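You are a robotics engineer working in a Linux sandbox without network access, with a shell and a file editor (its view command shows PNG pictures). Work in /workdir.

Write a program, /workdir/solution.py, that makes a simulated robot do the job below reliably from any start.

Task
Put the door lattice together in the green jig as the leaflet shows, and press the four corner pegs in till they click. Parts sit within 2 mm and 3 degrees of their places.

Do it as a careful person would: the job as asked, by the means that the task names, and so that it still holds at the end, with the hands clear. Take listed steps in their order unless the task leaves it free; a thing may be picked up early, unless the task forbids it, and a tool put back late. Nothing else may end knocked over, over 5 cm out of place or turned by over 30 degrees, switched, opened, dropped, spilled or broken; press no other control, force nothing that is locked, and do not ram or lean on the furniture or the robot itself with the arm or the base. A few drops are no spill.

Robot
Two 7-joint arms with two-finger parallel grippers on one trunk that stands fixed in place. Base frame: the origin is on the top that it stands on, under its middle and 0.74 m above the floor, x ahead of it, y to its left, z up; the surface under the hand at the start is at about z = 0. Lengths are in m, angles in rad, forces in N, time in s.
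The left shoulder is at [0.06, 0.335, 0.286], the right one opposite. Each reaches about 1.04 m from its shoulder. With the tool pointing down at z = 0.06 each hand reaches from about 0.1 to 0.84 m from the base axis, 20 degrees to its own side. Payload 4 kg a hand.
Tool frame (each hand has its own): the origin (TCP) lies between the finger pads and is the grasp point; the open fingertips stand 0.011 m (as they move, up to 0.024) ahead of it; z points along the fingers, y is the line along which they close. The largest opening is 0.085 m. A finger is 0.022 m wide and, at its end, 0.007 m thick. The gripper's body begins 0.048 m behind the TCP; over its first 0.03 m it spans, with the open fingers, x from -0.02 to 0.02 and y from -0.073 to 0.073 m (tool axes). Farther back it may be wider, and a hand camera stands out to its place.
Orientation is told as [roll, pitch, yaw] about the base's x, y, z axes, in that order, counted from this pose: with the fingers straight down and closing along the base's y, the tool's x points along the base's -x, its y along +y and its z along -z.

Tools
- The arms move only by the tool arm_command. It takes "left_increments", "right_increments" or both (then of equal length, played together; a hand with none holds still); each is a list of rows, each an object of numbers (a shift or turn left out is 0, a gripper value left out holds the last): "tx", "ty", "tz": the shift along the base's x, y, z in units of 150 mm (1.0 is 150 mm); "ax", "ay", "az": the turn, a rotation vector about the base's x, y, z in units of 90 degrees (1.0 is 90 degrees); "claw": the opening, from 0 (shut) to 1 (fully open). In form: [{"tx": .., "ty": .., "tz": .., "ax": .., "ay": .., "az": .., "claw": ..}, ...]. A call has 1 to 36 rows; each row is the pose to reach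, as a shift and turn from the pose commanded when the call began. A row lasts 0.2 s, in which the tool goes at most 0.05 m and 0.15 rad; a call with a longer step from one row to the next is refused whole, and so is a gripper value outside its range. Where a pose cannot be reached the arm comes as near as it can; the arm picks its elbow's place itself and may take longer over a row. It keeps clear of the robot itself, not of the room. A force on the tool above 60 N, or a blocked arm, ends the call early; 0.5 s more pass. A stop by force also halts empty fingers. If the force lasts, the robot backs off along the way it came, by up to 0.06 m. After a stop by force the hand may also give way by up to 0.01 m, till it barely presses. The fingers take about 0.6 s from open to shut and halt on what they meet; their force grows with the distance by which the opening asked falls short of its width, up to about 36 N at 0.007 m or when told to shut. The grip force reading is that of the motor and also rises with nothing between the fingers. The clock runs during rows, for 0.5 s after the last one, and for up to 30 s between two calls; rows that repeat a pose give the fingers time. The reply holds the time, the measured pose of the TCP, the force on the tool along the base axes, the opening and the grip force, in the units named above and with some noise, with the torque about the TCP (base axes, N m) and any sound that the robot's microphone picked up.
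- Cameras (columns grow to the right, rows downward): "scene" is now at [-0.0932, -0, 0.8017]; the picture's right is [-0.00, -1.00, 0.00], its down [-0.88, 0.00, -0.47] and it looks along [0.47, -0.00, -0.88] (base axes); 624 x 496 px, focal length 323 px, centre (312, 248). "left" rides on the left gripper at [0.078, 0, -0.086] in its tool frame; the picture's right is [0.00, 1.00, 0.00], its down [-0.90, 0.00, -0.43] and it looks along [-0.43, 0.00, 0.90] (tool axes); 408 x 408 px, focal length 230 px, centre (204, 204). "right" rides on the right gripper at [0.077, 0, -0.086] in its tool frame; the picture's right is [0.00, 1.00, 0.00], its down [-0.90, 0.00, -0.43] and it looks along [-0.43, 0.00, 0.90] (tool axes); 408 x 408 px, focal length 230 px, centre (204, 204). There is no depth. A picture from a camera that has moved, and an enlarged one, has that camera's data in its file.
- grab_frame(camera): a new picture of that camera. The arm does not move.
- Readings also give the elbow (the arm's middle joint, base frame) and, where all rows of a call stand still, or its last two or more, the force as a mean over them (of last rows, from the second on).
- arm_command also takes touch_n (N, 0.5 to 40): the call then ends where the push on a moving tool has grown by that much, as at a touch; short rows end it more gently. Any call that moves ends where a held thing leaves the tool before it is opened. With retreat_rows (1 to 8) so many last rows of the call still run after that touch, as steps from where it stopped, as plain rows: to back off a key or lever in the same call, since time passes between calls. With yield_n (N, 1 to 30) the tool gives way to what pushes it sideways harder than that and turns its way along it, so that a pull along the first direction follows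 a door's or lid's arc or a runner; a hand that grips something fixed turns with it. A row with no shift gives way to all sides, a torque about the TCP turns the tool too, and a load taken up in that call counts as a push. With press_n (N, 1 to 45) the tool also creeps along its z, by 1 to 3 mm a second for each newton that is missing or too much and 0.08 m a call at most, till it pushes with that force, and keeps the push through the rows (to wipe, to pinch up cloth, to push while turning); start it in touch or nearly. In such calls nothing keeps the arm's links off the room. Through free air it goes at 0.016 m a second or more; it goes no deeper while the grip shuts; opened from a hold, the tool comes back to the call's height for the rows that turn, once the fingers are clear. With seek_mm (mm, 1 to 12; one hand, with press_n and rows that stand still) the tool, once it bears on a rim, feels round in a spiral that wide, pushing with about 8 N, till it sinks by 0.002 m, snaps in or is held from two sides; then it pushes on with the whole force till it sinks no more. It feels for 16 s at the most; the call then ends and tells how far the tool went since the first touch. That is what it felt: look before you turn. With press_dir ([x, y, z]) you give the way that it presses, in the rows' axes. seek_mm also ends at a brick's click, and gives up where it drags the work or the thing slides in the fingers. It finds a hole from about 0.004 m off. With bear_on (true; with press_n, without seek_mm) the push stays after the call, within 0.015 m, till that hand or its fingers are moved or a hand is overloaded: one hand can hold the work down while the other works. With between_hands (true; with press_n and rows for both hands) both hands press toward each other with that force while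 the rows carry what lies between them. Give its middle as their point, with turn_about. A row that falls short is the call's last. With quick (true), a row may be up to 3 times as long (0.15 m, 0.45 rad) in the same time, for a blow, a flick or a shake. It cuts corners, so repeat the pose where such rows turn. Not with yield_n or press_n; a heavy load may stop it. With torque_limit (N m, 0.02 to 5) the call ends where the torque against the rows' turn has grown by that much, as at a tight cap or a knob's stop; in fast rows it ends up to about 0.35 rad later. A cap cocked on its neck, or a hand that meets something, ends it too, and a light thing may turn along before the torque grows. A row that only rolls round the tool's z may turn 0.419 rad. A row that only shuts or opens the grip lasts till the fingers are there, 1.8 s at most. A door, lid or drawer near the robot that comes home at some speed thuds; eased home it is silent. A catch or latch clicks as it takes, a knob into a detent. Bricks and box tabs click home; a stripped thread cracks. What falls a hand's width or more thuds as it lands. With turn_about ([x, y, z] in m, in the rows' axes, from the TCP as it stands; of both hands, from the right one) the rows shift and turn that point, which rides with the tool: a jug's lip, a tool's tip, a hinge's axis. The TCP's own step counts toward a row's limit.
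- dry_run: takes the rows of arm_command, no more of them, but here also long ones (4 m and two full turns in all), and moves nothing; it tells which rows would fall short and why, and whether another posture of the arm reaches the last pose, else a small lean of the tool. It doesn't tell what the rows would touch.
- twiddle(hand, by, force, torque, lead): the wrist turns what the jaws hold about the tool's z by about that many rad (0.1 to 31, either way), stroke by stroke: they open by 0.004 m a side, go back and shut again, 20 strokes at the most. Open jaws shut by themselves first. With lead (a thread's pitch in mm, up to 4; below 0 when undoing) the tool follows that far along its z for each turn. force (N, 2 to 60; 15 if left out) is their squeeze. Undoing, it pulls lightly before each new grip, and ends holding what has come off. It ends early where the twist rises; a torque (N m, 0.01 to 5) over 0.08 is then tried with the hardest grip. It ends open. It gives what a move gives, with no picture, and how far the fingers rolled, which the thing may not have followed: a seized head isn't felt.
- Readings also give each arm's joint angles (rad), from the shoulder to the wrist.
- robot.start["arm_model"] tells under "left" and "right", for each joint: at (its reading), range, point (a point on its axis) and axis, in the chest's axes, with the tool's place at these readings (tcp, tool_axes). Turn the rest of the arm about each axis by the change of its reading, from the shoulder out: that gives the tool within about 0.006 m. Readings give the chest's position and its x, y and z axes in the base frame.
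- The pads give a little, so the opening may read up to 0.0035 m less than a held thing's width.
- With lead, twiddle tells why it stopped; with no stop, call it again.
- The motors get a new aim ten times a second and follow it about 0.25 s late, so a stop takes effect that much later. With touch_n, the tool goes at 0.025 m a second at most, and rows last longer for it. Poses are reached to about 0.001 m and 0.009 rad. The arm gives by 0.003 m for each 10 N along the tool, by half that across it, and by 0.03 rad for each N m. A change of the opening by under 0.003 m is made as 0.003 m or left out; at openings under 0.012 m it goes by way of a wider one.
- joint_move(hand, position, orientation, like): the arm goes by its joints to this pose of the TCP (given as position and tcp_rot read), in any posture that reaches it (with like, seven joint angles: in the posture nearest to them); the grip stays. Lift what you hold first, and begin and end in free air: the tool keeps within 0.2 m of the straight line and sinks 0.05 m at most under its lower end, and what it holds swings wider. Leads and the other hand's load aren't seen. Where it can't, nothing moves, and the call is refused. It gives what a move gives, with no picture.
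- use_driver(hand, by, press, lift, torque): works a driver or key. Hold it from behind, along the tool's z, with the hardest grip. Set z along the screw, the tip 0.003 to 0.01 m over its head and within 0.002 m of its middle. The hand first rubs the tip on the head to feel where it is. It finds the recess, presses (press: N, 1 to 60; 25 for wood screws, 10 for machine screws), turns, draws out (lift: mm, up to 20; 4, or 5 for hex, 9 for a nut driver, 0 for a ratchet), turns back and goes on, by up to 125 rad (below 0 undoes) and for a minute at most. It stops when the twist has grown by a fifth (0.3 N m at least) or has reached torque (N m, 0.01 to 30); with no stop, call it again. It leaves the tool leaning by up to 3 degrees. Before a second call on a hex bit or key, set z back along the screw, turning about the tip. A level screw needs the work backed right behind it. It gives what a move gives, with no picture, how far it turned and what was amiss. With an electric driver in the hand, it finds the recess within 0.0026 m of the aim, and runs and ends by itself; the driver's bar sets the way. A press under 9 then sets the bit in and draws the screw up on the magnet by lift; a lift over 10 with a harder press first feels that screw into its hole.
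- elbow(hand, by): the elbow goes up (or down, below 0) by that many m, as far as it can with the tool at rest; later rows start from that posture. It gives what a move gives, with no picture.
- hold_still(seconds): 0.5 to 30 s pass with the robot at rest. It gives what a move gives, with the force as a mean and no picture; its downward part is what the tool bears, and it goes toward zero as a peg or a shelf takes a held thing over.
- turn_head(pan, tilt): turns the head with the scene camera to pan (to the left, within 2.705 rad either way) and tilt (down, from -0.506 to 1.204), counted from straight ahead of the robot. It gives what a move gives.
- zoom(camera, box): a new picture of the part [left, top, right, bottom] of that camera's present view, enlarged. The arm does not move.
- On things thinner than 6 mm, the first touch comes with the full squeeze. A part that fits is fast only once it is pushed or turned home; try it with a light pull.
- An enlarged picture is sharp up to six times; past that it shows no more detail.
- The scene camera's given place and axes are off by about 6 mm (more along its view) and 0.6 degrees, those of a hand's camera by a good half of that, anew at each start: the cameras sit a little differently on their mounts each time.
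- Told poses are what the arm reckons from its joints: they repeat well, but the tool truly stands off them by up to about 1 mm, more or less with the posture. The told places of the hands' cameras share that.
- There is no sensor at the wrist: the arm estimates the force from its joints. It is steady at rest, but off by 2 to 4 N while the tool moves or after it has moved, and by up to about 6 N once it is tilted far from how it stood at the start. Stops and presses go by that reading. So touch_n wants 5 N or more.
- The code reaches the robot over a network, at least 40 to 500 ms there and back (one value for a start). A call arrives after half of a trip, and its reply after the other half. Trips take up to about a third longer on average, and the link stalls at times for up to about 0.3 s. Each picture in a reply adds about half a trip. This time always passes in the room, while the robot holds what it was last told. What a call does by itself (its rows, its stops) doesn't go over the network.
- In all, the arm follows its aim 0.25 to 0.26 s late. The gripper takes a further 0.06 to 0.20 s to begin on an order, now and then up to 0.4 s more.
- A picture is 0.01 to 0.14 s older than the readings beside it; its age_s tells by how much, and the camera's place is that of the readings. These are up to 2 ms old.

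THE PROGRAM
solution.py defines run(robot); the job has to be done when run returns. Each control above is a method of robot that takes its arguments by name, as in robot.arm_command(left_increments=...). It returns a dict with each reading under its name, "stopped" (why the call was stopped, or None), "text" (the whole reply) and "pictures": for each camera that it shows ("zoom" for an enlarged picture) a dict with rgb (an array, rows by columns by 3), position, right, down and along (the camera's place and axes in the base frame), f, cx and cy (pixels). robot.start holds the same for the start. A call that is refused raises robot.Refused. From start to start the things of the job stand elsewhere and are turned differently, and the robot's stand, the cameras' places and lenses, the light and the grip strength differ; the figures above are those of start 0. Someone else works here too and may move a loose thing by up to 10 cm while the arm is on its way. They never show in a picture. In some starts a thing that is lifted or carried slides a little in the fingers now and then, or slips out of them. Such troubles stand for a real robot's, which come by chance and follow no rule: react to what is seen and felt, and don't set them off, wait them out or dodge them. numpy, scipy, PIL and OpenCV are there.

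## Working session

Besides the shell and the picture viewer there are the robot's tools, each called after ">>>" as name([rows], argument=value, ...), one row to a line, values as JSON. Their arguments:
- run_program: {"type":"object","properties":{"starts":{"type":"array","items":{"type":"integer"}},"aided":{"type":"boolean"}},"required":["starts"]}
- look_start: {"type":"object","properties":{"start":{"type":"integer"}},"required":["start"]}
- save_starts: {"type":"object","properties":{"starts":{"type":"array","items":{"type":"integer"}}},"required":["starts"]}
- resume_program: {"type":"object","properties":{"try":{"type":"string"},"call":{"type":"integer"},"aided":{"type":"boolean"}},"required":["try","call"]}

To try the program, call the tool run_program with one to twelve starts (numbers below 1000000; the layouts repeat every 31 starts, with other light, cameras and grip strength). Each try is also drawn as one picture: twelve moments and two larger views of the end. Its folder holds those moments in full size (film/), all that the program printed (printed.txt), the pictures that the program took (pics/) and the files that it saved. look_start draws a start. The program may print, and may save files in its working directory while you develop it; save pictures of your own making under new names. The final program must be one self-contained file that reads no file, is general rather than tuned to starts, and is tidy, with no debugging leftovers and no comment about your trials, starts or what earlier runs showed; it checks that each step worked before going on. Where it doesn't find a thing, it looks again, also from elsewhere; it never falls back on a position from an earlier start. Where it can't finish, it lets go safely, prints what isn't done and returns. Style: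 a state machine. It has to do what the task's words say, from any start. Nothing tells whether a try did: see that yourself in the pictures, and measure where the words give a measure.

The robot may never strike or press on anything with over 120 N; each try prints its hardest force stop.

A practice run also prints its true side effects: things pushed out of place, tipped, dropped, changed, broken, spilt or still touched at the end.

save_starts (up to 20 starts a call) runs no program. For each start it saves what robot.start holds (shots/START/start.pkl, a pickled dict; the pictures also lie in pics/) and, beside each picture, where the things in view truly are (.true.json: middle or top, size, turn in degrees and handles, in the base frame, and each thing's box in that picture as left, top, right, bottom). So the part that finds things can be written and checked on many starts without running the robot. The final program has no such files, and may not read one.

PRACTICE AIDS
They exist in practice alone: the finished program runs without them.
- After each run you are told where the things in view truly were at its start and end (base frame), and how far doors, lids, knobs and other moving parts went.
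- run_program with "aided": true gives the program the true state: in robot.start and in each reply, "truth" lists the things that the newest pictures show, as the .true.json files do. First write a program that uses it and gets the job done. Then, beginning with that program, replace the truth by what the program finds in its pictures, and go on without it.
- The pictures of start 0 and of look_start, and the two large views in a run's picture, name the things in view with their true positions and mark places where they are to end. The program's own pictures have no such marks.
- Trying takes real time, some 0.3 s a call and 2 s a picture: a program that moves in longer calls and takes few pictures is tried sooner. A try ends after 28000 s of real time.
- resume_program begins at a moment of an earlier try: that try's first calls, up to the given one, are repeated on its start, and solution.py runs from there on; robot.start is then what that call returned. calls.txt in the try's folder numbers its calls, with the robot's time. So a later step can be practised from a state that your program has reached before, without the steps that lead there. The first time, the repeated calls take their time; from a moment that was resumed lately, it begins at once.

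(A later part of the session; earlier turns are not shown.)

```bash
cd /workdir && for s in 3 4 5 6; do echo == $s; grep -E 'DEVDROP|TROUBLE|astray|likeliest|errand.*(lay_down|hand_over)|  pass |laid|STATE (open_up|search)' runs/011_start$s/log.txt | cut -c1-190 | uniq | head -60; done
```

```text
== 3
   DEVDROP pale [ 408.73 -316.9    61.36]
TROUBLE a short lattice bar slipped out of the fingers
   likeliest paleU(394,-346,9 q0.90) -0.03 paleD(394,-346,9 q0.74) 0.27
   astray [ 408.73 -316.9    61.36] 4 paleU(394,-346,9 q0.90)
   DEVDROP pale [357.45   6.69  81.2 ]
TROUBLE a short lattice bar slipped out of the fingers
   likeliest paleS(348,-138,7 q0.84) -0.08 paleU(348,-139,6 q0.80) 0.35 paleS(349,-138,7 q0.66) 0.48 paleD(349,-139,6 q0.68) 0.54
   astray [357.45   6.69  81.2 ] 4 paleS(348,-138,6 q0.84)
   errand left paleS(348,-138,6 q0.66) hand_over None cost 0.23 open 30 [-173.62    0.      0.  ] [ 6.    0.   20.61]
   errand left paleS(348,-138,6 q0.65) hand_over None cost 0.23 open 30 [-173.58    0.     -0.  ] [ 6.   -0.   20.61]
   DEVDROP pale [422.93 252.1   87.73]
TROUBLE a short lattice bar slipped out of the fingers
   likeliest paleS(437,256,7 q0.76) -0.04 paleU(437,256,10 q0.59) 0.41 paleS(437,256,7 q0.60) 0.54
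   astray [422.93 252.1   87.73] 4 paleS(437,256,6 q0.76)
   errand left paleS(437,256,6 q0.76) hand_over None cost 0.13 open 30 [177.74   0.    -0.  ] [-6.   -0.   20.61]
   pass [ -0.68   0.09   0.37  -0.3   22.37 -23.4 ] [ 0.28  1.22  1.18  9.17 18.77 18.96] 0.99 97
   DEVDROP pale [ 356.   -210.69   61.92]
TROUBLE a short lattice bar slipped out of the fingers
   likeliest paleS(404,-181,7 q0.66) 0.06 paleD(403,-180,13 q0.66) 0.36 paleU(403,-180,8 q0.66) 0.38 paleS(403,-181,7 q0.56) 0.59
   astray [ 356.   -210.69   61.92] 4 paleS(404,-181,6 q0.66)
   errand left paleS(404,-181,6 q0.66) hand_over None cost 0.06 open 30 [31.84  0.   -0.  ] [ 6.   -0.   20.61]
   pass [-0.54 -0.2   0.11 -0.85  6.98 -9.28] [ 0.32  1.18  1.19  9.26 19.63 19.68] 1.00 94
   laid 5.09899472116318 [0.3, 0.4, 0.1]
   DEVDROP pale [349.74 -22.36  86.7 ]
TROUBLE a short lattice bar slipped out of the fingers
   likeliest paleU(353,-33,40 q0.98) 0.12 paleD(353,-33,40 q0.74) 0.38
   astray [349.74 -22.36  86.7 ] 4 paleU(353,-33,40 q0.98)
   DEVDROP dark [394.68  49.55  86.89]
TROUBLE a long lattice bar slipped out of the fingers
   likeliest darkD(400,69,39 q0.94) 0.37 darkU(400,68,40 q0.83) 0.48 darkS(402,69,41 q0.56) 0.68 railS(403,68,39 q0.57) 0.68
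   astray [394.68  49.55  86.89] 4 darkD(400,69,39 q0.94)
   errand right pegS(632,-216,7 q0.85) lay_down None cost 2.54 open 26 [ 91.29 -20.    -0.  ] [ 5.17  0.   20.03]
   errand right pegS(632,-216,7 q0.93) lay_down None cost 2.53 open 26 [ 91.97 -20.     0.  ] [ 5.17 -0.   20.03]
   laid 3.9000050795669448 [-0.7, -0.8, 0.9]
== 4
   DEVDROP rail [445.09 120.79  78.52]
TROUBLE a long frame rail slipped out of the fingers
   likeliest railD(410,157,24 q0.89) 0.04 railU(410,157,23 q0.75) 0.18 railS(411,156,24 q0.75) 0.21 railS(411,156,24 q0.74) 0.21
   astray [445.09 120.79  78.52] 4 railD(410,157,24 q0.89)
   errand left railD(410,157,24 q0.89) lay_down None cost 0.47 open 32 [124.99  -1.48   0.43] [-24.     0.    20.44]
   laid 3.9632481699673865 [-0.1, -0.6, 0.3]
   errand left railD(370,320,9 q0.98) hand_over None cost 4.49 open 32 [-179.61    0.      0.  ] [-24.     0.    20.44]
   errand left railD(371,320,9 q0.94) hand_over None cost 4.49 open 32 [-179.58   -0.      0.  ] [-24.     0.    20.44]
   DEVDROP rail [384.33 306.45  69.53]
TROUBLE a long frame rail slipped out of the fingers
   likeliest railD(372,324,10 q0.96) -0.06 railS(372,325,10 q0.84) 0.11 railS(371,324,10 q0.79) 0.14 railU(372,324,10 q0.83) 0.14
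   astray [384.33 306.45  69.53] 4 railD(372,324,9 q0.96)
   errand left railD(372,324,9 q0.96) hand_over None cost 4.49 open 32 [-177.34    0.      0.  ] [-24.    -0.    20.44]
   pass [-0.58  1.    0.32  5.32  0.29  2.15] [0.22 0.48 0.49 8.74 9.17 8.76] 1.00 111
   laid 4.386145364117609 [-1.3, -2.4, 4.7]
   errand right railS(370,260,10 q1.00) hand_over None cost 0.25 open 30 [ 0.  0. -0.] [ 6.    0.   21.41]
   errand right railS(370,261,10 q0.96) hand_over None cost 0.25 open 30 [179.68   0.     0.  ] [-6.   -0.   21.41]
   DEVDROP rail [386.18 225.33  61.06]
TROUBLE a long frame rail slipped out of the fingers
   likeliest railD(375,231,10 q0.84) 0.02 railS(375,231,10 q0.69) 0.14 railU(375,231,10 q0.79) 0.15 railS(374,230,10 q0.65) 0.24
   likeliest stileD(370,232,27 q0.58) 0.50
   astray [386.18 225.33  61.06] 4 railD(375,231,9 q0.84) stileD(370,232,27 q0.58)
   errand left stileD(370,232,27 q0.58) lay_down None cost 0.37 open 32 [177.43   0.52   4.27] [-24.     0.    20.44]
   astray [370.32 232.11  27.16] 4
   errand right railD(374,230,9 q0.83) hand_over None cost 4.69 open 28 [-2.47  0.   -0.  ] [-24.    -0.    20.44]
   errand right railD(374,232,9 q0.88) hand_over None cost 4.49 open 28 [177.37   0.    -0.  ] [-6.   -0.   20.44]
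   pass [ 0.02 -0.58  1.59 -2.31  0.99 -1.06] [ 0.16  0.77  0.78  8.48 10.72 10.53] 0.98 94
   laid 4.613528143621409 [0.6, 0.1, 0.9]
   errand right railS(370,260,10 q1.00) hand_over None cost 0.32 open 30 [180.  -0.   0.] [-6.    0.   21.41]
   errand right railS(369,261,10 q0.94) hand_over None cost 0.32 open 30 [179.57   0.    -0.  ] [-6.    0.   21.41]
   pass [ 0.43 -0.82  1.04 -0.33 -2.    3.54] [ 0.13  1.03  1.04  9.37 10.58 10.48] 0.97 116
   laid 5.0053024015218845 [-0.7, 0.5, 0.7]
   DEVDROP dark [376.16 102.69  82.36]
TROUBLE a long lattice bar slipped out of the fingers
   likeliest darkS(384,172,19 q0.96) -0.01 railS(384,172,14 q0.87) 0.09 darkU(383,172,17 q0.81) 0.24 railU(383,173,14 q0.77) 0.28
   astray [376.16 102.69  82.36] 4 darkS(384,172,19 q0.96)
   errand right darkS(384,172,19 q0.96) lay_down None cost 0.33 open 30 [-79.2   -0.05   1.17] [ 6.   -0.   20.61]
   laid 4.567440456329976 [-1.3, -0.8, 6.0]
   errand right darkS(370,260,6 q1.00) hand_over None cost 0.25 open 30 [180.  -0.   0.] [-6.    0.   20.61]
   errand right darkS(372,261,6 q0.97) hand_over None cost 0.25 open 30 [0.04 0.   0.  ] [ 6.    0.   20.61]
   errand left darkS(443,261,6 q0.98) hand_over None cost 0.10 open 30 [179.65   0.     0.  ] [-6.    0.   20.61]
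   errand left darkS(445,261,6 q0.96) hand_over None cost 0.09 open 30 [179.78   0.     0.  ] [-6.    0.   20.61]
   pass [-0.94  0.84  0.45  0.59  1.39  4.84] [ 0.31  1.26  1.27  9.46 17.32 17.23] 0.98 91
   laid 4.3044642960394475 [-1.1, 0.1, 1.2]
   DEVDROP stile [491.89  80.99  63.56]
TROUBLE a short frame stile slipped out of the fingers
   likeliest stileU(517,58,9 q0.96) -0.10 stileD(517,58,9 q0.73) 0.11 stileS(517,58,8 q0.77) 0.13 stileS(517,59,8 q0.72) 0.16
   astray [491.89  80.99  63.56] 4 stileU(517,58,9 q0.96)
   DEVDROP pale [ 354.91 -288.17   63.  ]
TROUBLE a short lattice bar slipped out of the fingers
   likeliest paleU(329,-327,9 q0.80) 0.01 paleD(329,-327,9 q0.63) 0.27 paleS(329,-324,11 q0.56) 0.45
   astray [ 354.91 -288.17   63.  ] 4 paleU(329,-327,9 q0.80)
   errand right pegS(157,-144,7 q0.65) lay_down None cost 2.57 open 26 [-133.25  -20.      0.  ] [ 5.17  0.   20.03]
   errand right pegS(158,-144,7 q0.88) lay_down None cost 2.57 open 26 [-132.46  -20.      0.  ] [ 5.17  0.   20.03]
   DEVDROP peg [ 370.09 -160.23   36.9 ]
TROUBLE a corner peg slipped out of the fingers
   likeliest pegD(349,-160,11 q0.93) 0.15 pegS(353,-156,7 q0.67) 0.37 pegS(354,-160,7 q0.64) 0.38 pegS(351,-155,8 q0.64) 0.39
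   astray [ 370.09 -160.23   36.9 ] 4 pegD(349,-160,11 q0.93)
STATE search t 1618 tries 2
STATE search t 1632 tries 2
== 5
   DEVDROP rail [410.3   85.79  78.53]
TROUBLE a long frame rail slipped out of the fingers
   likeliest railD(422,93,22 q1.00) -0.15 railS(422,93,22 q0.77) 0.07 railS(422,93,23 q0.71) 0.13 railU(422,93,22 q0.72) 0.13
   astray [410.3   85.79  78.53] 4 railD(422,93,22 q1.00)
   errand right railD(422,93,22 q1.00) lay_down None cost 0.27 open 32 [-124.53   -0.06    0.27] [-6.    0.   20.44]
   laid 4.544566341750811 [-0.9, 1.1, -1.2]
   errand right railD(371,260,9 q0.99) hand_over None cost 4.24 open 32 [-0.24  0.    0.  ] [ 6.    0.   20.44]
   errand right railD(371,261,9 q0.88) hand_over None cost 4.25 open 32 [-0.06  0.    0.  ] [ 6.    0.   20.44]
   errand right railD(371,261,9 q0.83) hand_over None cost 4.25 open 32 [179.95  -0.    -0.  ] [-6.    0.   20.44]
   DEVDROP rail [389.93 214.08  61.99]
TROUBLE a long frame rail slipped out of the fingers
   likeliest railS(383,260,10 q0.93) -0.08 railU(383,260,10 q0.79) 0.09 darkS(383,260,14 q0.75) 0.17 railD(383,260,11 q0.77) 0.19
   likeliest darkD(386,256,28 q0.59) 0.52 darkS(385,259,25 q0.60) 0.52
   astray [389.93 214.08  61.99] 4 railS(383,260,10 q0.93) darkD(386,256,28 q0.59)
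   errand left darkD(386,256,28 q0.59) lay_down None cost 0.48 open 24 [174.62  -0.09   0.  ] [-24.    -0.    20.64]
   astray [386.27 256.1   28.21] 4
   errand right railS(383,260,10 q0.90) hand_over None cost 0.24 open 30 [174.65  -0.     0.  ] [ 6.    0.   21.41]
   errand right railS(382,260,10 q0.87) hand_over None cost 0.25 open 30 [-5.41 -0.    0.  ] [-6.    0.   21.41]
   DEVDROP rail [417.4  -74.    79.63]
TROUBLE a long frame rail slipped out of the fingers
   likeliest railS(400,-37,22 q0.97) 0.01 railU(400,-38,22 q0.79) 0.19 railD(400,-38,22 q0.78) 0.21 darkS(400,-37,26 q0.76) 0.23
   astray [417.4  -74.    79.63] 4 railS(400,-37,22 q0.97)
   errand left railS(400,-37,22 q0.97) lay_down None cost 0.20 open 30 [83.01 -0.2   0.95] [-24.     0.    21.41]
   laid 4.469786802468803 [0.2, 0.5, -0.5]
   errand left railS(520,340,10 q1.00) hand_over None cost 0.10 open 30 [-135.    0.    0.] [-0.   -0.   21.41]
   errand left railS(520,340,10 q0.91) hand_over None cost 0.10 open 30 [-134.7   -0.     0. ] [-0.   -0.   21.41]
   pass [-0.76 -0.01  0.05  0.32  2.05  0.43] [ 0.17  1.16  1.18  9.63 13.06 13.18] 0.89 114
   laid 4.241226336432147 [-2.0, 0.1, 0.5]
   DEVDROP pale [349.53 121.76  85.7 ]
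TROUBLE a short lattice bar slipped out of the fingers
   likeliest paleU(377,91,39 q0.99) 0.09 paleD(377,91,39 q0.82) 0.32
   astray [349.53 121.76  85.7 ] 4 paleU(377,91,39 q0.99)
   DEVDROP pale [355.84 -67.02  73.71]
TROUBLE a short lattice bar slipped out of the fingers
   likeliest paleU(340,-143,10 q0.81) -0.00 paleD(340,-143,10 q0.65) 0.29 paleS(340,-141,12 q0.57) 0.38
   astray [355.84 -67.02  73.71] 4 paleU(340,-143,9 q0.81)
   DEVDROP pale [353.42  54.93  83.29]
TROUBLE a short lattice bar slipped out of the fingers
   likeliest paleS(358,-24,35 q0.84) 0.27 paleU(358,-26,33 q0.64) 0.41 paleS(358,-24,35 q0.61) 0.52 paleD(358,-26,36 q0.57) 0.57
   astray [353.42  54.93  83.29] 4 paleS(358,-24,35 q0.84)
   errand left paleS(358,-24,35 q0.84) lay_down None cost 0.30 open 30 [-0.37 -0.11 21.4 ] [18.    0.   20.61]
   errand left paleS(358,-25,35 q0.91) lay_down None cost 0.33 open 30 [179.77   0.11 -21.4 ] [-12.     0.    20.61]
   errand left paleS(359,-25,35 q0.86) lay_down None cost 0.33 open 30 [179.83   0.11 -21.4 ] [-12.     0.    20.61]
   errand left paleS(359,-26,35 q0.93) lay_down None cost 0.33 open 30 [179.94   0.11 -21.4 ] [-12.    -0.    20.61]
   errand left paleS(359,-25,35 q0.88) lay_down None cost 0.32 open 30 [179.92   0.11 -21.4 ] [-12.    -0.    20.61]
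   errand left paleS(359,-25,35 q0.89) lay_down None cost 0.33 open 30 [179.82   0.11 -21.4 ] [-12.     0.    20.61]
   errand left paleS(359,-25,35 q0.90) lay_down None cost 0.32 open 30 [179.93   0.11 -21.4 ] [-12.     0.    20.61]
   errand left paleS(359,-25,35 q0.88) lay_down None cost 0.33 open 30 [179.9    0.11 -21.4 ] [-12.     0.    20.61]
   errand left paleS(359,-25,35 q0.89) lay_down None cost 0.33 open 30 [179.84   0.11 -21.4 ] [-12.     0.    20.61]
   errand left paleS(359,-25,35 q0.89) lay_down None cost 0.32 open 30 [179.88   0.11 -21.4 ] [-12.    -0.    20.61]
   errand left paleS(359,-25,35 q0.86) lay_down None cost 0.32 open 30 [179.87   0.11 -21.4 ] [-12.     0.    20.61]
   errand left paleS(359,-25,35 q0.90) lay_down None cost 0.33 open 30 [179.84   0.11 -21.4 ] [-12.    -0.    20.61]
   errand left paleS(359,-25,35 q0.92) lay_down None cost 0.33 open 30 [179.89   0.11 -21.4 ] [-12.     0.    20.61]
   errand left paleS(359,-25,35 q0.88) lay_down None cost 0.32 open 30 [179.9    0.11 -21.4 ] [-12.     0.    20.61]
   errand left paleS(359,-25,35 q0.90) lay_down None cost 0.32 open 30 [179.83   0.11 -21.4 ] [-12.     0.    20.61]
   errand left paleS(359,-25,35 q0.91) lay_down None cost 0.32 open 30 [179.89   0.11 -21.4 ] [-12.     0.    20.61]
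   errand left paleS(358,-25,35 q0.89) lay_down None cost 0.33 open 30 [179.86   0.11 -21.4 ] [-12.     0.    20.61]
   errand left paleS(359,-25,35 q0.88) lay_down None cost 0.33 open 30 [179.79   0.11 -21.4 ] [-12.     0.    20.61]
== 6
   DEVDROP rail [393.29 228.42  56.57]
TROUBLE a long frame rail slipped out of the fingers
   likeliest railU(385,246,10 q0.93) -0.08 railS(384,246,9 q0.77) 0.13 railD(385,246,10 q0.82) 0.14 railS(385,246,11 q0.78) 0.17
   likeliest railD(390,247,26 q0.56) 0.60
   astray [393.29 228.42  56.57] 4 railU(385,246,9 q0.93) railD(390,247,26 q0.56)
   errand left railD(390,247,26 q0.56) lay_down None cost 0.51 open 32 [175.97 -15.12   5.87] [ 0.78  0.   23.04]
   astray [390.21 246.59  25.77] 4
   DEVDROP rail [269.85  58.28  85.17]
TROUBLE a long frame rail slipped out of the fingers
   likeliest railU(280,74,26 q0.95) -0.11 railS(280,74,25 q0.87) 0.02 railD(280,74,26 q0.81) 0.07 railS(280,74,26 q0.80) 0.09
   astray [269.85  58.28  85.17] 4 railU(280,74,26 q0.95)
   DEVDROP dark [384.17 326.76  62.53]
TROUBLE a long lattice bar slipped out of the fingers
   likeliest darkS(372,354,7 q0.96) -0.07 darkD(371,356,5 q0.74) 0.20 railU(372,354,2 q0.66) 0.22 darkS(372,354,6 q0.75) 0.23
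   astray [384.17 326.76  62.53] 4 darkS(372,354,6 q0.96)
   errand left darkS(372,354,6 q0.96) hand_over None cost 0.51 open 30 [-179.48    0.      0.  ] [-24.     0.    20.61]
   DEVDROP dark [403.25 294.56  82.37]
TROUBLE a long lattice bar slipped out of the fingers
   likeliest darkS(391,286,7 q0.94) -0.09 railS(391,285,3 q0.71) 0.07 darkD(391,285,5 q0.65) 0.12 railU(391,285,3 q0.71) 0.16
   astray [403.25 294.56  82.37] 4 darkS(391,286,6 q0.94)
   errand left darkS(391,286,6 q0.94) hand_over None cost 0.38 open 30 [-179.14    0.     -0.  ] [-18.    -0.    20.61]
   pass [ -0.16  -0.46  -0.19  -0.34 -17.6   10.9 ] [ 0.24  1.2   1.19  9.37 14.96 14.92] 0.97 113
   DEVDROP dark [342.62 262.65  60.98]
TROUBLE a long lattice bar slipped out of the fingers
   likeliest darkS(359,297,7 q0.96) -0.10 railS(359,296,3 q0.77) 0.09 darkU(359,295,8 q0.62) 0.19 railU(359,295,5 q0.62) 0.19
   astray [342.62 262.65  60.98] 4 darkS(359,297,6 q0.96)
   errand left darkS(359,297,6 q0.96) hand_over None cost 0.58 open 30 [-177.93  -15.      0.  ] [-0.03  0.   23.43]
   pass [  0.09   0.19   0.01  -0.42 -10.23   3.75] [ 0.2   1.22  1.23  9.41 15.85 15.9 ] 1.00 106
   DEVDROP dark [354.35 264.59  65.29]
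TROUBLE a long lattice bar slipped out of the fingers
   likeliest darkS(383,302,6 q0.98) -0.11 railS(383,302,2 q0.72) 0.10 railU(383,300,5 q0.61) 0.22 darkS(383,302,7 q0.73) 0.26
   astray [354.35 264.59  65.29] 4 darkS(383,302,6 q0.98)
   errand left darkS(383,302,6 q0.98) hand_over None cost 0.45 open 30 [-178.77    0.      0.  ] [-18.     0.    20.61]
   pass [ -0.86   0.09  -1.08  -0.22 -17.15   9.5 ] [ 0.24  1.21  1.19  9.38 14.37 14.73] 0.99 113
   laid 3.3233556283547885 [0.3, -1.6, 4.0]
   DEVDROP dark [339.37 154.55  71.1 ]
TROUBLE a long lattice bar slipped out of the fingers
   likeliest darkU(335,202,31 q0.96) 0.18 darkD(336,202,31 q0.81) 0.30 darkS(336,200,34 q0.77) 0.38 railS(336,199,30 q0.65) 0.46
   astray [339.37 154.55  71.1 ] 4 darkU(335,202,31 q0.96)
   DEVDROP pale [381.35 -75.48  69.98]
TROUBLE a short lattice bar slipped out of the fingers
   likeliest paleU(371,-164,21 q0.87) 0.03 paleD(372,-164,21 q0.63) 0.33
   astray [381.35 -75.48  69.98] 4 paleU(371,-164,21 q0.87)
TROUBLE the right hand did not get to its pose (out of reach)
```

```bash
cd /workdir && ls && wc -l src/* && ls runs | tail -20 && cat build.py ed.py
```

```text
build.py
dev.py
ed.py
lib.py
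o1.txt
o2.txt
old
pics
replay.py
rp.py
runs
sheet.py
shots
solution.py
src
start0
t1.py
t2.py
t3.py
t4.py
   144 src/a_geom.py
   147 src/b_shapes.py
   253 src/c_vision.py
   352 src/d_detect.py
   283 src/e_arm.py
   126 src/f_bench.py
   224 src/g_plan.py
   517 src/h_job.py
    59 src/z_dev.py
  2105 total
007_start2
007_start3
007_start4
007_start5
007_start6
007_start7
007_start8
008_start1
009_start1
009_start2
009_start5
009_start7
010_start1
010_start2
010_start5
010_start7
011_start3
011_start4
011_start5
011_start6
import glob,sys
final=len(sys.argv)>1 and sys.argv[1]=='final'
s=''.join(open(f).read() for f in sorted(glob.glob('/workdir/src/*.py')) if not(final and 'z_dev' in f))
if final: s=''.join(l for l in s.splitlines(True) if '#DEV' not in l)
open('/workdir/solution.py','w').write(s); compile(s,'solution.py','exec'); print(len(s.splitlines()),'lines')
def sub(f,a,b,n=1):
    f='/workdir/src/'+f; s=open(f).read(); assert s.count(a)>=1,(f,a)
    if n==1: assert s.count(a)==1,(f,a,s.count(a))
    open(f,'w').write(s.replace(a,b))
def between(f,a,b,new):
    f='/workdir/src/'+f; s=open(f).read(); i=s.index(a); j=s.index(b,i) if b else len(s); open(f,'w').write(s[:i]+new+s[j:])
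```

```bash
cd /workdir && cat src/a_geom.py src/b_shapes.py
```

```text
import contextlib
import copy
import itertools
import math
from dataclasses import dataclass, field
from functools import cached_property, lru_cache

import cv2
import numpy as np
from scipy import ndimage
from scipy.spatial.transform import Rotation

MM = 0.001
DEG = math.pi / 180
UP = np.array([0.0, 0.0, 1.0])


# ---------------------------------------------------------------- poses

def pose(xyz=(0, 0, 0), turn=(0, 0, 0)):
    """4 x 4 pose from a shift and a rotation vector."""
    T = np.eye(4)
    T[:3, :3] = cv2.Rodrigues(np.array(turn, float))[0]
    T[:3, 3] = xyz
    return T


def flat(x, y, z=0.0, yaw=0.0):
    return pose((x, y, z), (0, 0, yaw))


def inverse(T):
    out = np.eye(4)
    out[:3, :3] = T[:3, :3].T
    out[:3, 3] = -T[:3, :3].T @ T[:3, 3]
    return out


def carry(T, points):
    return np.asarray(points, float) @ T[:3, :3].T + T[:3, 3]


def shifted(T, by):
    out = T.copy()
    out[:3, 3] += by
    return out


def turn_of(T):
    return Rotation.from_matrix(T[:3, :3]).as_rotvec()


def heading(T):
    return math.atan2(T[1, 0], T[0, 0])


def wrap(angle, period=2 * math.pi):
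    return (angle + period / 2) % period - period / 2


def unit(v):
    return v / np.maximum(np.linalg.norm(v, axis=-1, keepdims=True), 1e-12)


# ---------------------------------------------------------------- solids

class Solid:
    """A convex solid, lofted through rings of corners that rise along z."""

    def __init__(self, rings):
        rings = np.array(rings, float)
        after = np.roll(rings, -1, axis=1)
        sides = unit(np.cross(after[:-1] - rings[:-1], rings[1:] - rings[:-1]))
        cap = np.tile(UP, (1, rings.shape[1], 1))
        self.corners = rings.reshape(-1, 3)
        self.normals = np.vstack([sides.reshape(-1, 3), -UP, UP])
        self.offsets = (self.corners @ self.normals.T).max(axis=0)
        round_it = np.stack([rings, after, np.vstack([-cap, sides]), np.vstack([sides, cap])], axis=2)
        up_it = np.stack([rings[:-1], rings[1:], sides, np.roll(sides, 1, axis=1)], axis=2)
        # An edge is its two ends and the normals of its two faces.
        self.edges = np.vstack([round_it.reshape(-1, 4, 3), up_it.reshape(-1, 4, 3)])


def box(x, y, z, top=0.0, bottom=0.0):
    """A box over these spans; top and bottom are the chamfers of those faces."""
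    (x0, x1), (y0, y1), (z0, z1) = sorted(x), sorted(y), sorted(z)
    levels = sorted({(z0, bottom), (z0 + bottom, 0), (z1 - top, 0), (z1, top)})
    return Solid([[(x0 + c, y0 + c, h), (x1 - c, y0 + c, h), (x1 - c, y1 - c, h), (x0 + c, y1 - c, h)]
                  for h, c in levels])


def circle(x, y, z, radius, count=16):
    a = np.arange(count) * 2 * math.pi / count
    return np.stack([x + radius * np.cos(a), y + radius * np.sin(a), np.full(count, z)], axis=1)


def turned(profile):
    """A round solid from (height, radius) pairs."""
    return Solid([circle(0, 0, z, r) for z, r in profile])


class Body:
    """A union of convex solids given in mm, with round holes (x, y, z, radius) in faces that look up."""

    def __init__(self, solids, holes=(), colour=None):
        self.colour = colour
        most = max(len(s.offsets) for s in solids)
        self.normals = np.array([np.resize(s.normals, (most, 3)) for s in solids])
        self.offsets = np.array([np.resize(s.offsets, most) for s in solids]) * MM
        self.edges = np.vstack([s.edges for s in solids]) * np.array([MM, MM, 1, 1])[:, None]
        self.corners = np.vstack([s.corners for s in solids]) * MM
        self.low, self.high = self.corners.min(axis=0), self.corners.max(axis=0)
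        rims = [circle(*hole, count=12) * MM for hole in holes]
        self.rims = np.array([(a, b, (a + b) / 2 - rim.mean(axis=0))
                              for rim in rims for a, b in zip(rim, np.roll(rim, -1, axis=0))]).reshape(-1, 3, 3)

    def strike(self, eye, points):
        """Where the rays from eye to the points first meet the body (1 is at the point, inf is never)."""
        rays = points - eye
        rays = np.where(rays == 0, 1e-12, rays)
        a, b = (self.low - eye) / rays, (self.high - eye) / rays
        near = np.minimum(a, b).max(axis=1) <= np.maximum(a, b).min(axis=1)
        out = np.full(len(points), np.inf)
        if near.any():
            slope = (rays[near] @ self.normals.reshape(-1, 3).T).reshape(-1, *self.offsets.shape)
            slope[slope == 0] = 1e-12
            t = (self.offsets - self.normals @ eye) / slope
            enter = np.where(slope < 0, t, -np.inf).max(axis=2)
            leave = np.where(slope > 0, t, np.inf).min(axis=2)
            out[near] = np.where((enter <= leave) & (leave > 0), enter, np.inf).min(axis=1)
        return out

    def distance(self, points):
        """A lower bound of the points' distance from the body, below 0 inside it."""
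        side = (points @ self.normals.reshape(-1, 3).T).reshape(-1, *self.offsets.shape) - self.offsets
        return side.max(axis=2).min(axis=1)

    def contour(self, eye):
        """The edges at which a solid turns away from the eye: ends, outward directions, and which are rims."""
        a, b, n1, n2 = self.edges.transpose(1, 0, 2)
        keep = (((eye - a) * n1).sum(axis=1) > 0) != (((eye - a) * n2).sum(axis=1) > 0)
        rims = self.rims[unit(eye - self.rims[:, 0])[:, 2] > 0.5]
        return (np.vstack([a[keep], rims[:, 0]]), np.vstack([b[keep], rims[:, 1]]),
                np.vstack([(n1 + n2)[keep], -rims[:, 2]]), np.arange(keep.sum() + len(rims)) >= keep.sum())


# ---------------------------------------------------------------- the things of the job

WIDE, THIN, HEIGHT = 19.8, 11.8, 18.0
PLATE_TOP = 12.0
WIDE_NOTCH, THIN_NOTCH = 20.7, 12.7
PEG_RADIUS, PEG_HEAD, PEG_SHAFT = 7.0, 11.0, 16.0


def notched_bar(length, width, above, below, holes, colour):
    """A bar along x about its middle; above and below list its half-lap notches as (place, width)."""
    solids = []
    for notches, z, chamfer in ((above, (0, HEIGHT / 2), dict(top=1)), (below, (-HEIGHT / 2, 0), dict(bottom=1))):
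        ends = [-length / 2, *(at + side * size / 2 for at, size in sorted(notches) for side in (-1, 1)), length / 2]
        solids += [box(x, (-width / 2, width / 2), z, **chamfer) for x in zip(ends[::2], ends[1::2])]
    return Body(solids, holes, colour)


def cradles():
    solids, z = [], (PLATE_TOP, PLATE_TOP + 8)
    for end in (-1, 1):
        for y, half in ((-88, 10.4), (0, 6.4), (88, 10.4)):
            solids.append(box((end * 140.6, end * 152.3), (y - half - 8, y + half + 8), z, top=2.2))
            solids += [box((end * 130.6, end * 140.6), (y + s * half, y + s * (half + 8)), z, top=2.2) for s in (-1, 1)]
    return Body(solids, colour="pale")


def tip_reach(gap):
    """How far the fingertips stand ahead of the TCP at an opening."""
    return math.sqrt(0.05715 ** 2 - (gap / 2 - 0.005) ** 2) - 0.0325


def gripper_boxes(gap):
    """Spans in mm, in the tool frame, that enclose the fingers, their links and the palm."""
    half, tip = gap / 2 / MM, tip_reach(gap) / MM
    spans = [((-22, 22), (-45, 45), (-80, -48)), ((-38, 38), (-45, 45), (-150, -80))]
    for s in (-1, 1):
        spans += [((-11, 11), (s * half, s * (half + 7.5)), (tip - 38, tip)),
                  ((-8, 8), (s * half, s * (half + 13)), (tip - 38, tip - 11)),
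                  ((-15, 15), (s * half, s * (half + 28)), (tip - 50, tip - 30)),
                  ((-20, 20), (s * max(half - 20, 0), s * max(half + 31, 62)), (-80, tip - 48))]
    return spans


WRIST_BOXES = [((55, 100), (-48, 48), (-115, -70)), ((-48, 48), (-48, 48), (-350, -150))]
LONG_NOTCHES = [(s * x, size) for s in (-1, 1) for x, size in ((24, THIN_NOTCH), (72, THIN_NOTCH), (118, WIDE_NOTCH))]
SHORT_ABOVE = [(-44, THIN_NOTCH), (44, THIN_NOTCH)]
SHORT_BELOW = [(-88, WIDE_NOTCH), (0, THIN_NOTCH), (88, WIDE_NOTCH)]

# A peg's origin is under its head, and its z runs from the tip to the head.
SHAPES = {
    "rail": notched_bar(280, WIDE, LONG_NOTCHES, [], [(x, 0, 0, 3.3) for x in (-118, 118)], "red"),
    "dark": notched_bar(280, THIN, LONG_NOTCHES, [], [], "dark"),
    "stile": notched_bar(220, WIDE, SHORT_ABOVE, SHORT_BELOW, [(x, 0, HEIGHT / 2, 3.3) for x in (-88, 88)], "red"),
    "pale": notched_bar(220, THIN, SHORT_ABOVE, SHORT_BELOW, [], "pale"),
    "peg": Body([turned([(0, 7.1), (PEG_HEAD - 1.5, 7.1), (PEG_HEAD, 5.6)]),
                 turned([(-PEG_SHAFT, 1.7), (3 - PEG_SHAFT, 3.05), (0, 3.05)])], colour="pale"),
    "block": Body([box((-76, 76), (-22, 22), (-11, 11))], [(x, 0, 11, 3.8) for x in (-57, -19, 19, 57)], "brown"),
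    "plate": Body([box((-158, 158), (-122, 122), (0, PLATE_TOP), top=0.6)], colour="green"),
    "cradles": cradles(),
    "leaflet": Body([Solid([[(x + lean, y, z) for x, y in ((-4, -215), (200 - lean, -215), (200 - lean, 215), (-4, 215))]
                            for z, lean in ((0, 0), (255, 165))])]),
    "post": Body([turned([(0, 50), (330, 50)])]),
    "hand": Body([box(*spans) for spans in gripper_boxes(0.02) + WRIST_BOXES]),
    "trunk": Body([box((-50, 50), (-50, 50), (0, 20)), box((-35, 35), (-26, 26), (20, 320))]),
}
BARS = ("rail", "dark", "stile", "pale")
NAMES = dict(rail="long frame rail", dark="long lattice bar", stile="short frame stile", pale="short lattice bar", peg="corner peg")


@dataclass(eq=False)
class Thing:
    """Something with a shape and a pose."""
    kind: str
    pose: np.ndarray
    quality: float = 1.0

    @property
    def body(self):
        return SHAPES[self.kind]

    @property
    def middle(self):
        return self.pose[:3, 3]

    @property
    def corners(self):
        return carry(self.pose, self.body.corners)

    @property
    def upward(self):
        """Of the thing's own axes and their opposites, the one that points up most."""
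        axis = self.pose[:3, np.argmax(np.abs(self.pose[2, :3]))]
        return axis * np.sign(axis[2])

    @property
    def aloft(self):
        """Whether the thing is held up by something other than the table."""
        return self.corners[:, 2].max() - np.ptp(self.corners @ self.upward) > 3 * MM

    def spine(self, beyond=0.0, count=15):
        """Points along the thing's long axis, from end to end and a little beyond."""
        axis = np.eye(3)[np.argmax(self.body.high - self.body.low)]
        return carry(self.pose, np.outer(np.linspace(self.body.low @ axis - beyond, self.body.high @ axis + beyond, count), axis))

    def seen_from(self, frame):
        """The thing whose pose is given in a frame, in the axes in which that frame is given."""
        return Thing(self.kind, frame @ self.pose, self.quality)


def lattice_places():
    """The leaflet's steps: each part's kind and pose in the jig, whose x runs along the rails."""
    level = (PLATE_TOP + HEIGHT / 2) * MM

    def along(y, roll=0.0):
        return pose((0, y * MM, level), (roll, 0, 0))

    def across(x):
        return flat(x * MM, 0, level, math.pi / 2)

    return [[Thing("rail", along(y)) for y in (-88, 88)],
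            [Thing("dark", along(0))],
            [Thing("stile", across(x)) for x in (118, -118)],
            [Thing("pale", across(x)) for x in (72, 24, -24, -72)],
            [Thing("dark", along(y, math.pi)) for y in (-44, 44)],
            [Thing("peg", flat(x * MM, y * MM, (PLATE_TOP + HEIGHT) * MM)) for x in (118, -118) for y in (-88, 88)]]


@lru_cache(maxsize=None)
def gripper_body(gap_mm):
    """The gripper as it hides things from its camera, with a margin."""
    return Body([box(*[(min(span) - 1.5, max(span) + 1.5) for span in spans]) for spans in gripper_boxes(gap_mm * MM)])


@lru_cache(maxsize=None)
def gripper_points(gap_mm):
    """Points on the gripper, its camera and the wrist, closest together at the fingertips."""
    points = []
    for spans in gripper_boxes(gap_mm * MM) + WRIST_BOXES:
        step = 4 if max(spans[2]) > -10 else 20
        axes = [np.linspace(*span, int(abs(span[1] - span[0]) / step) + 2) for span in spans]
        grid = np.stack(np.meshgrid(*axes, indexing="ij"), axis=-1)
        outer = np.ones(grid.shape[:3], bool)
        outer[1:-1, 1:-1, 1:-1] = False
        points.append(grid[outer])
    return np.vstack(points) * MM
```

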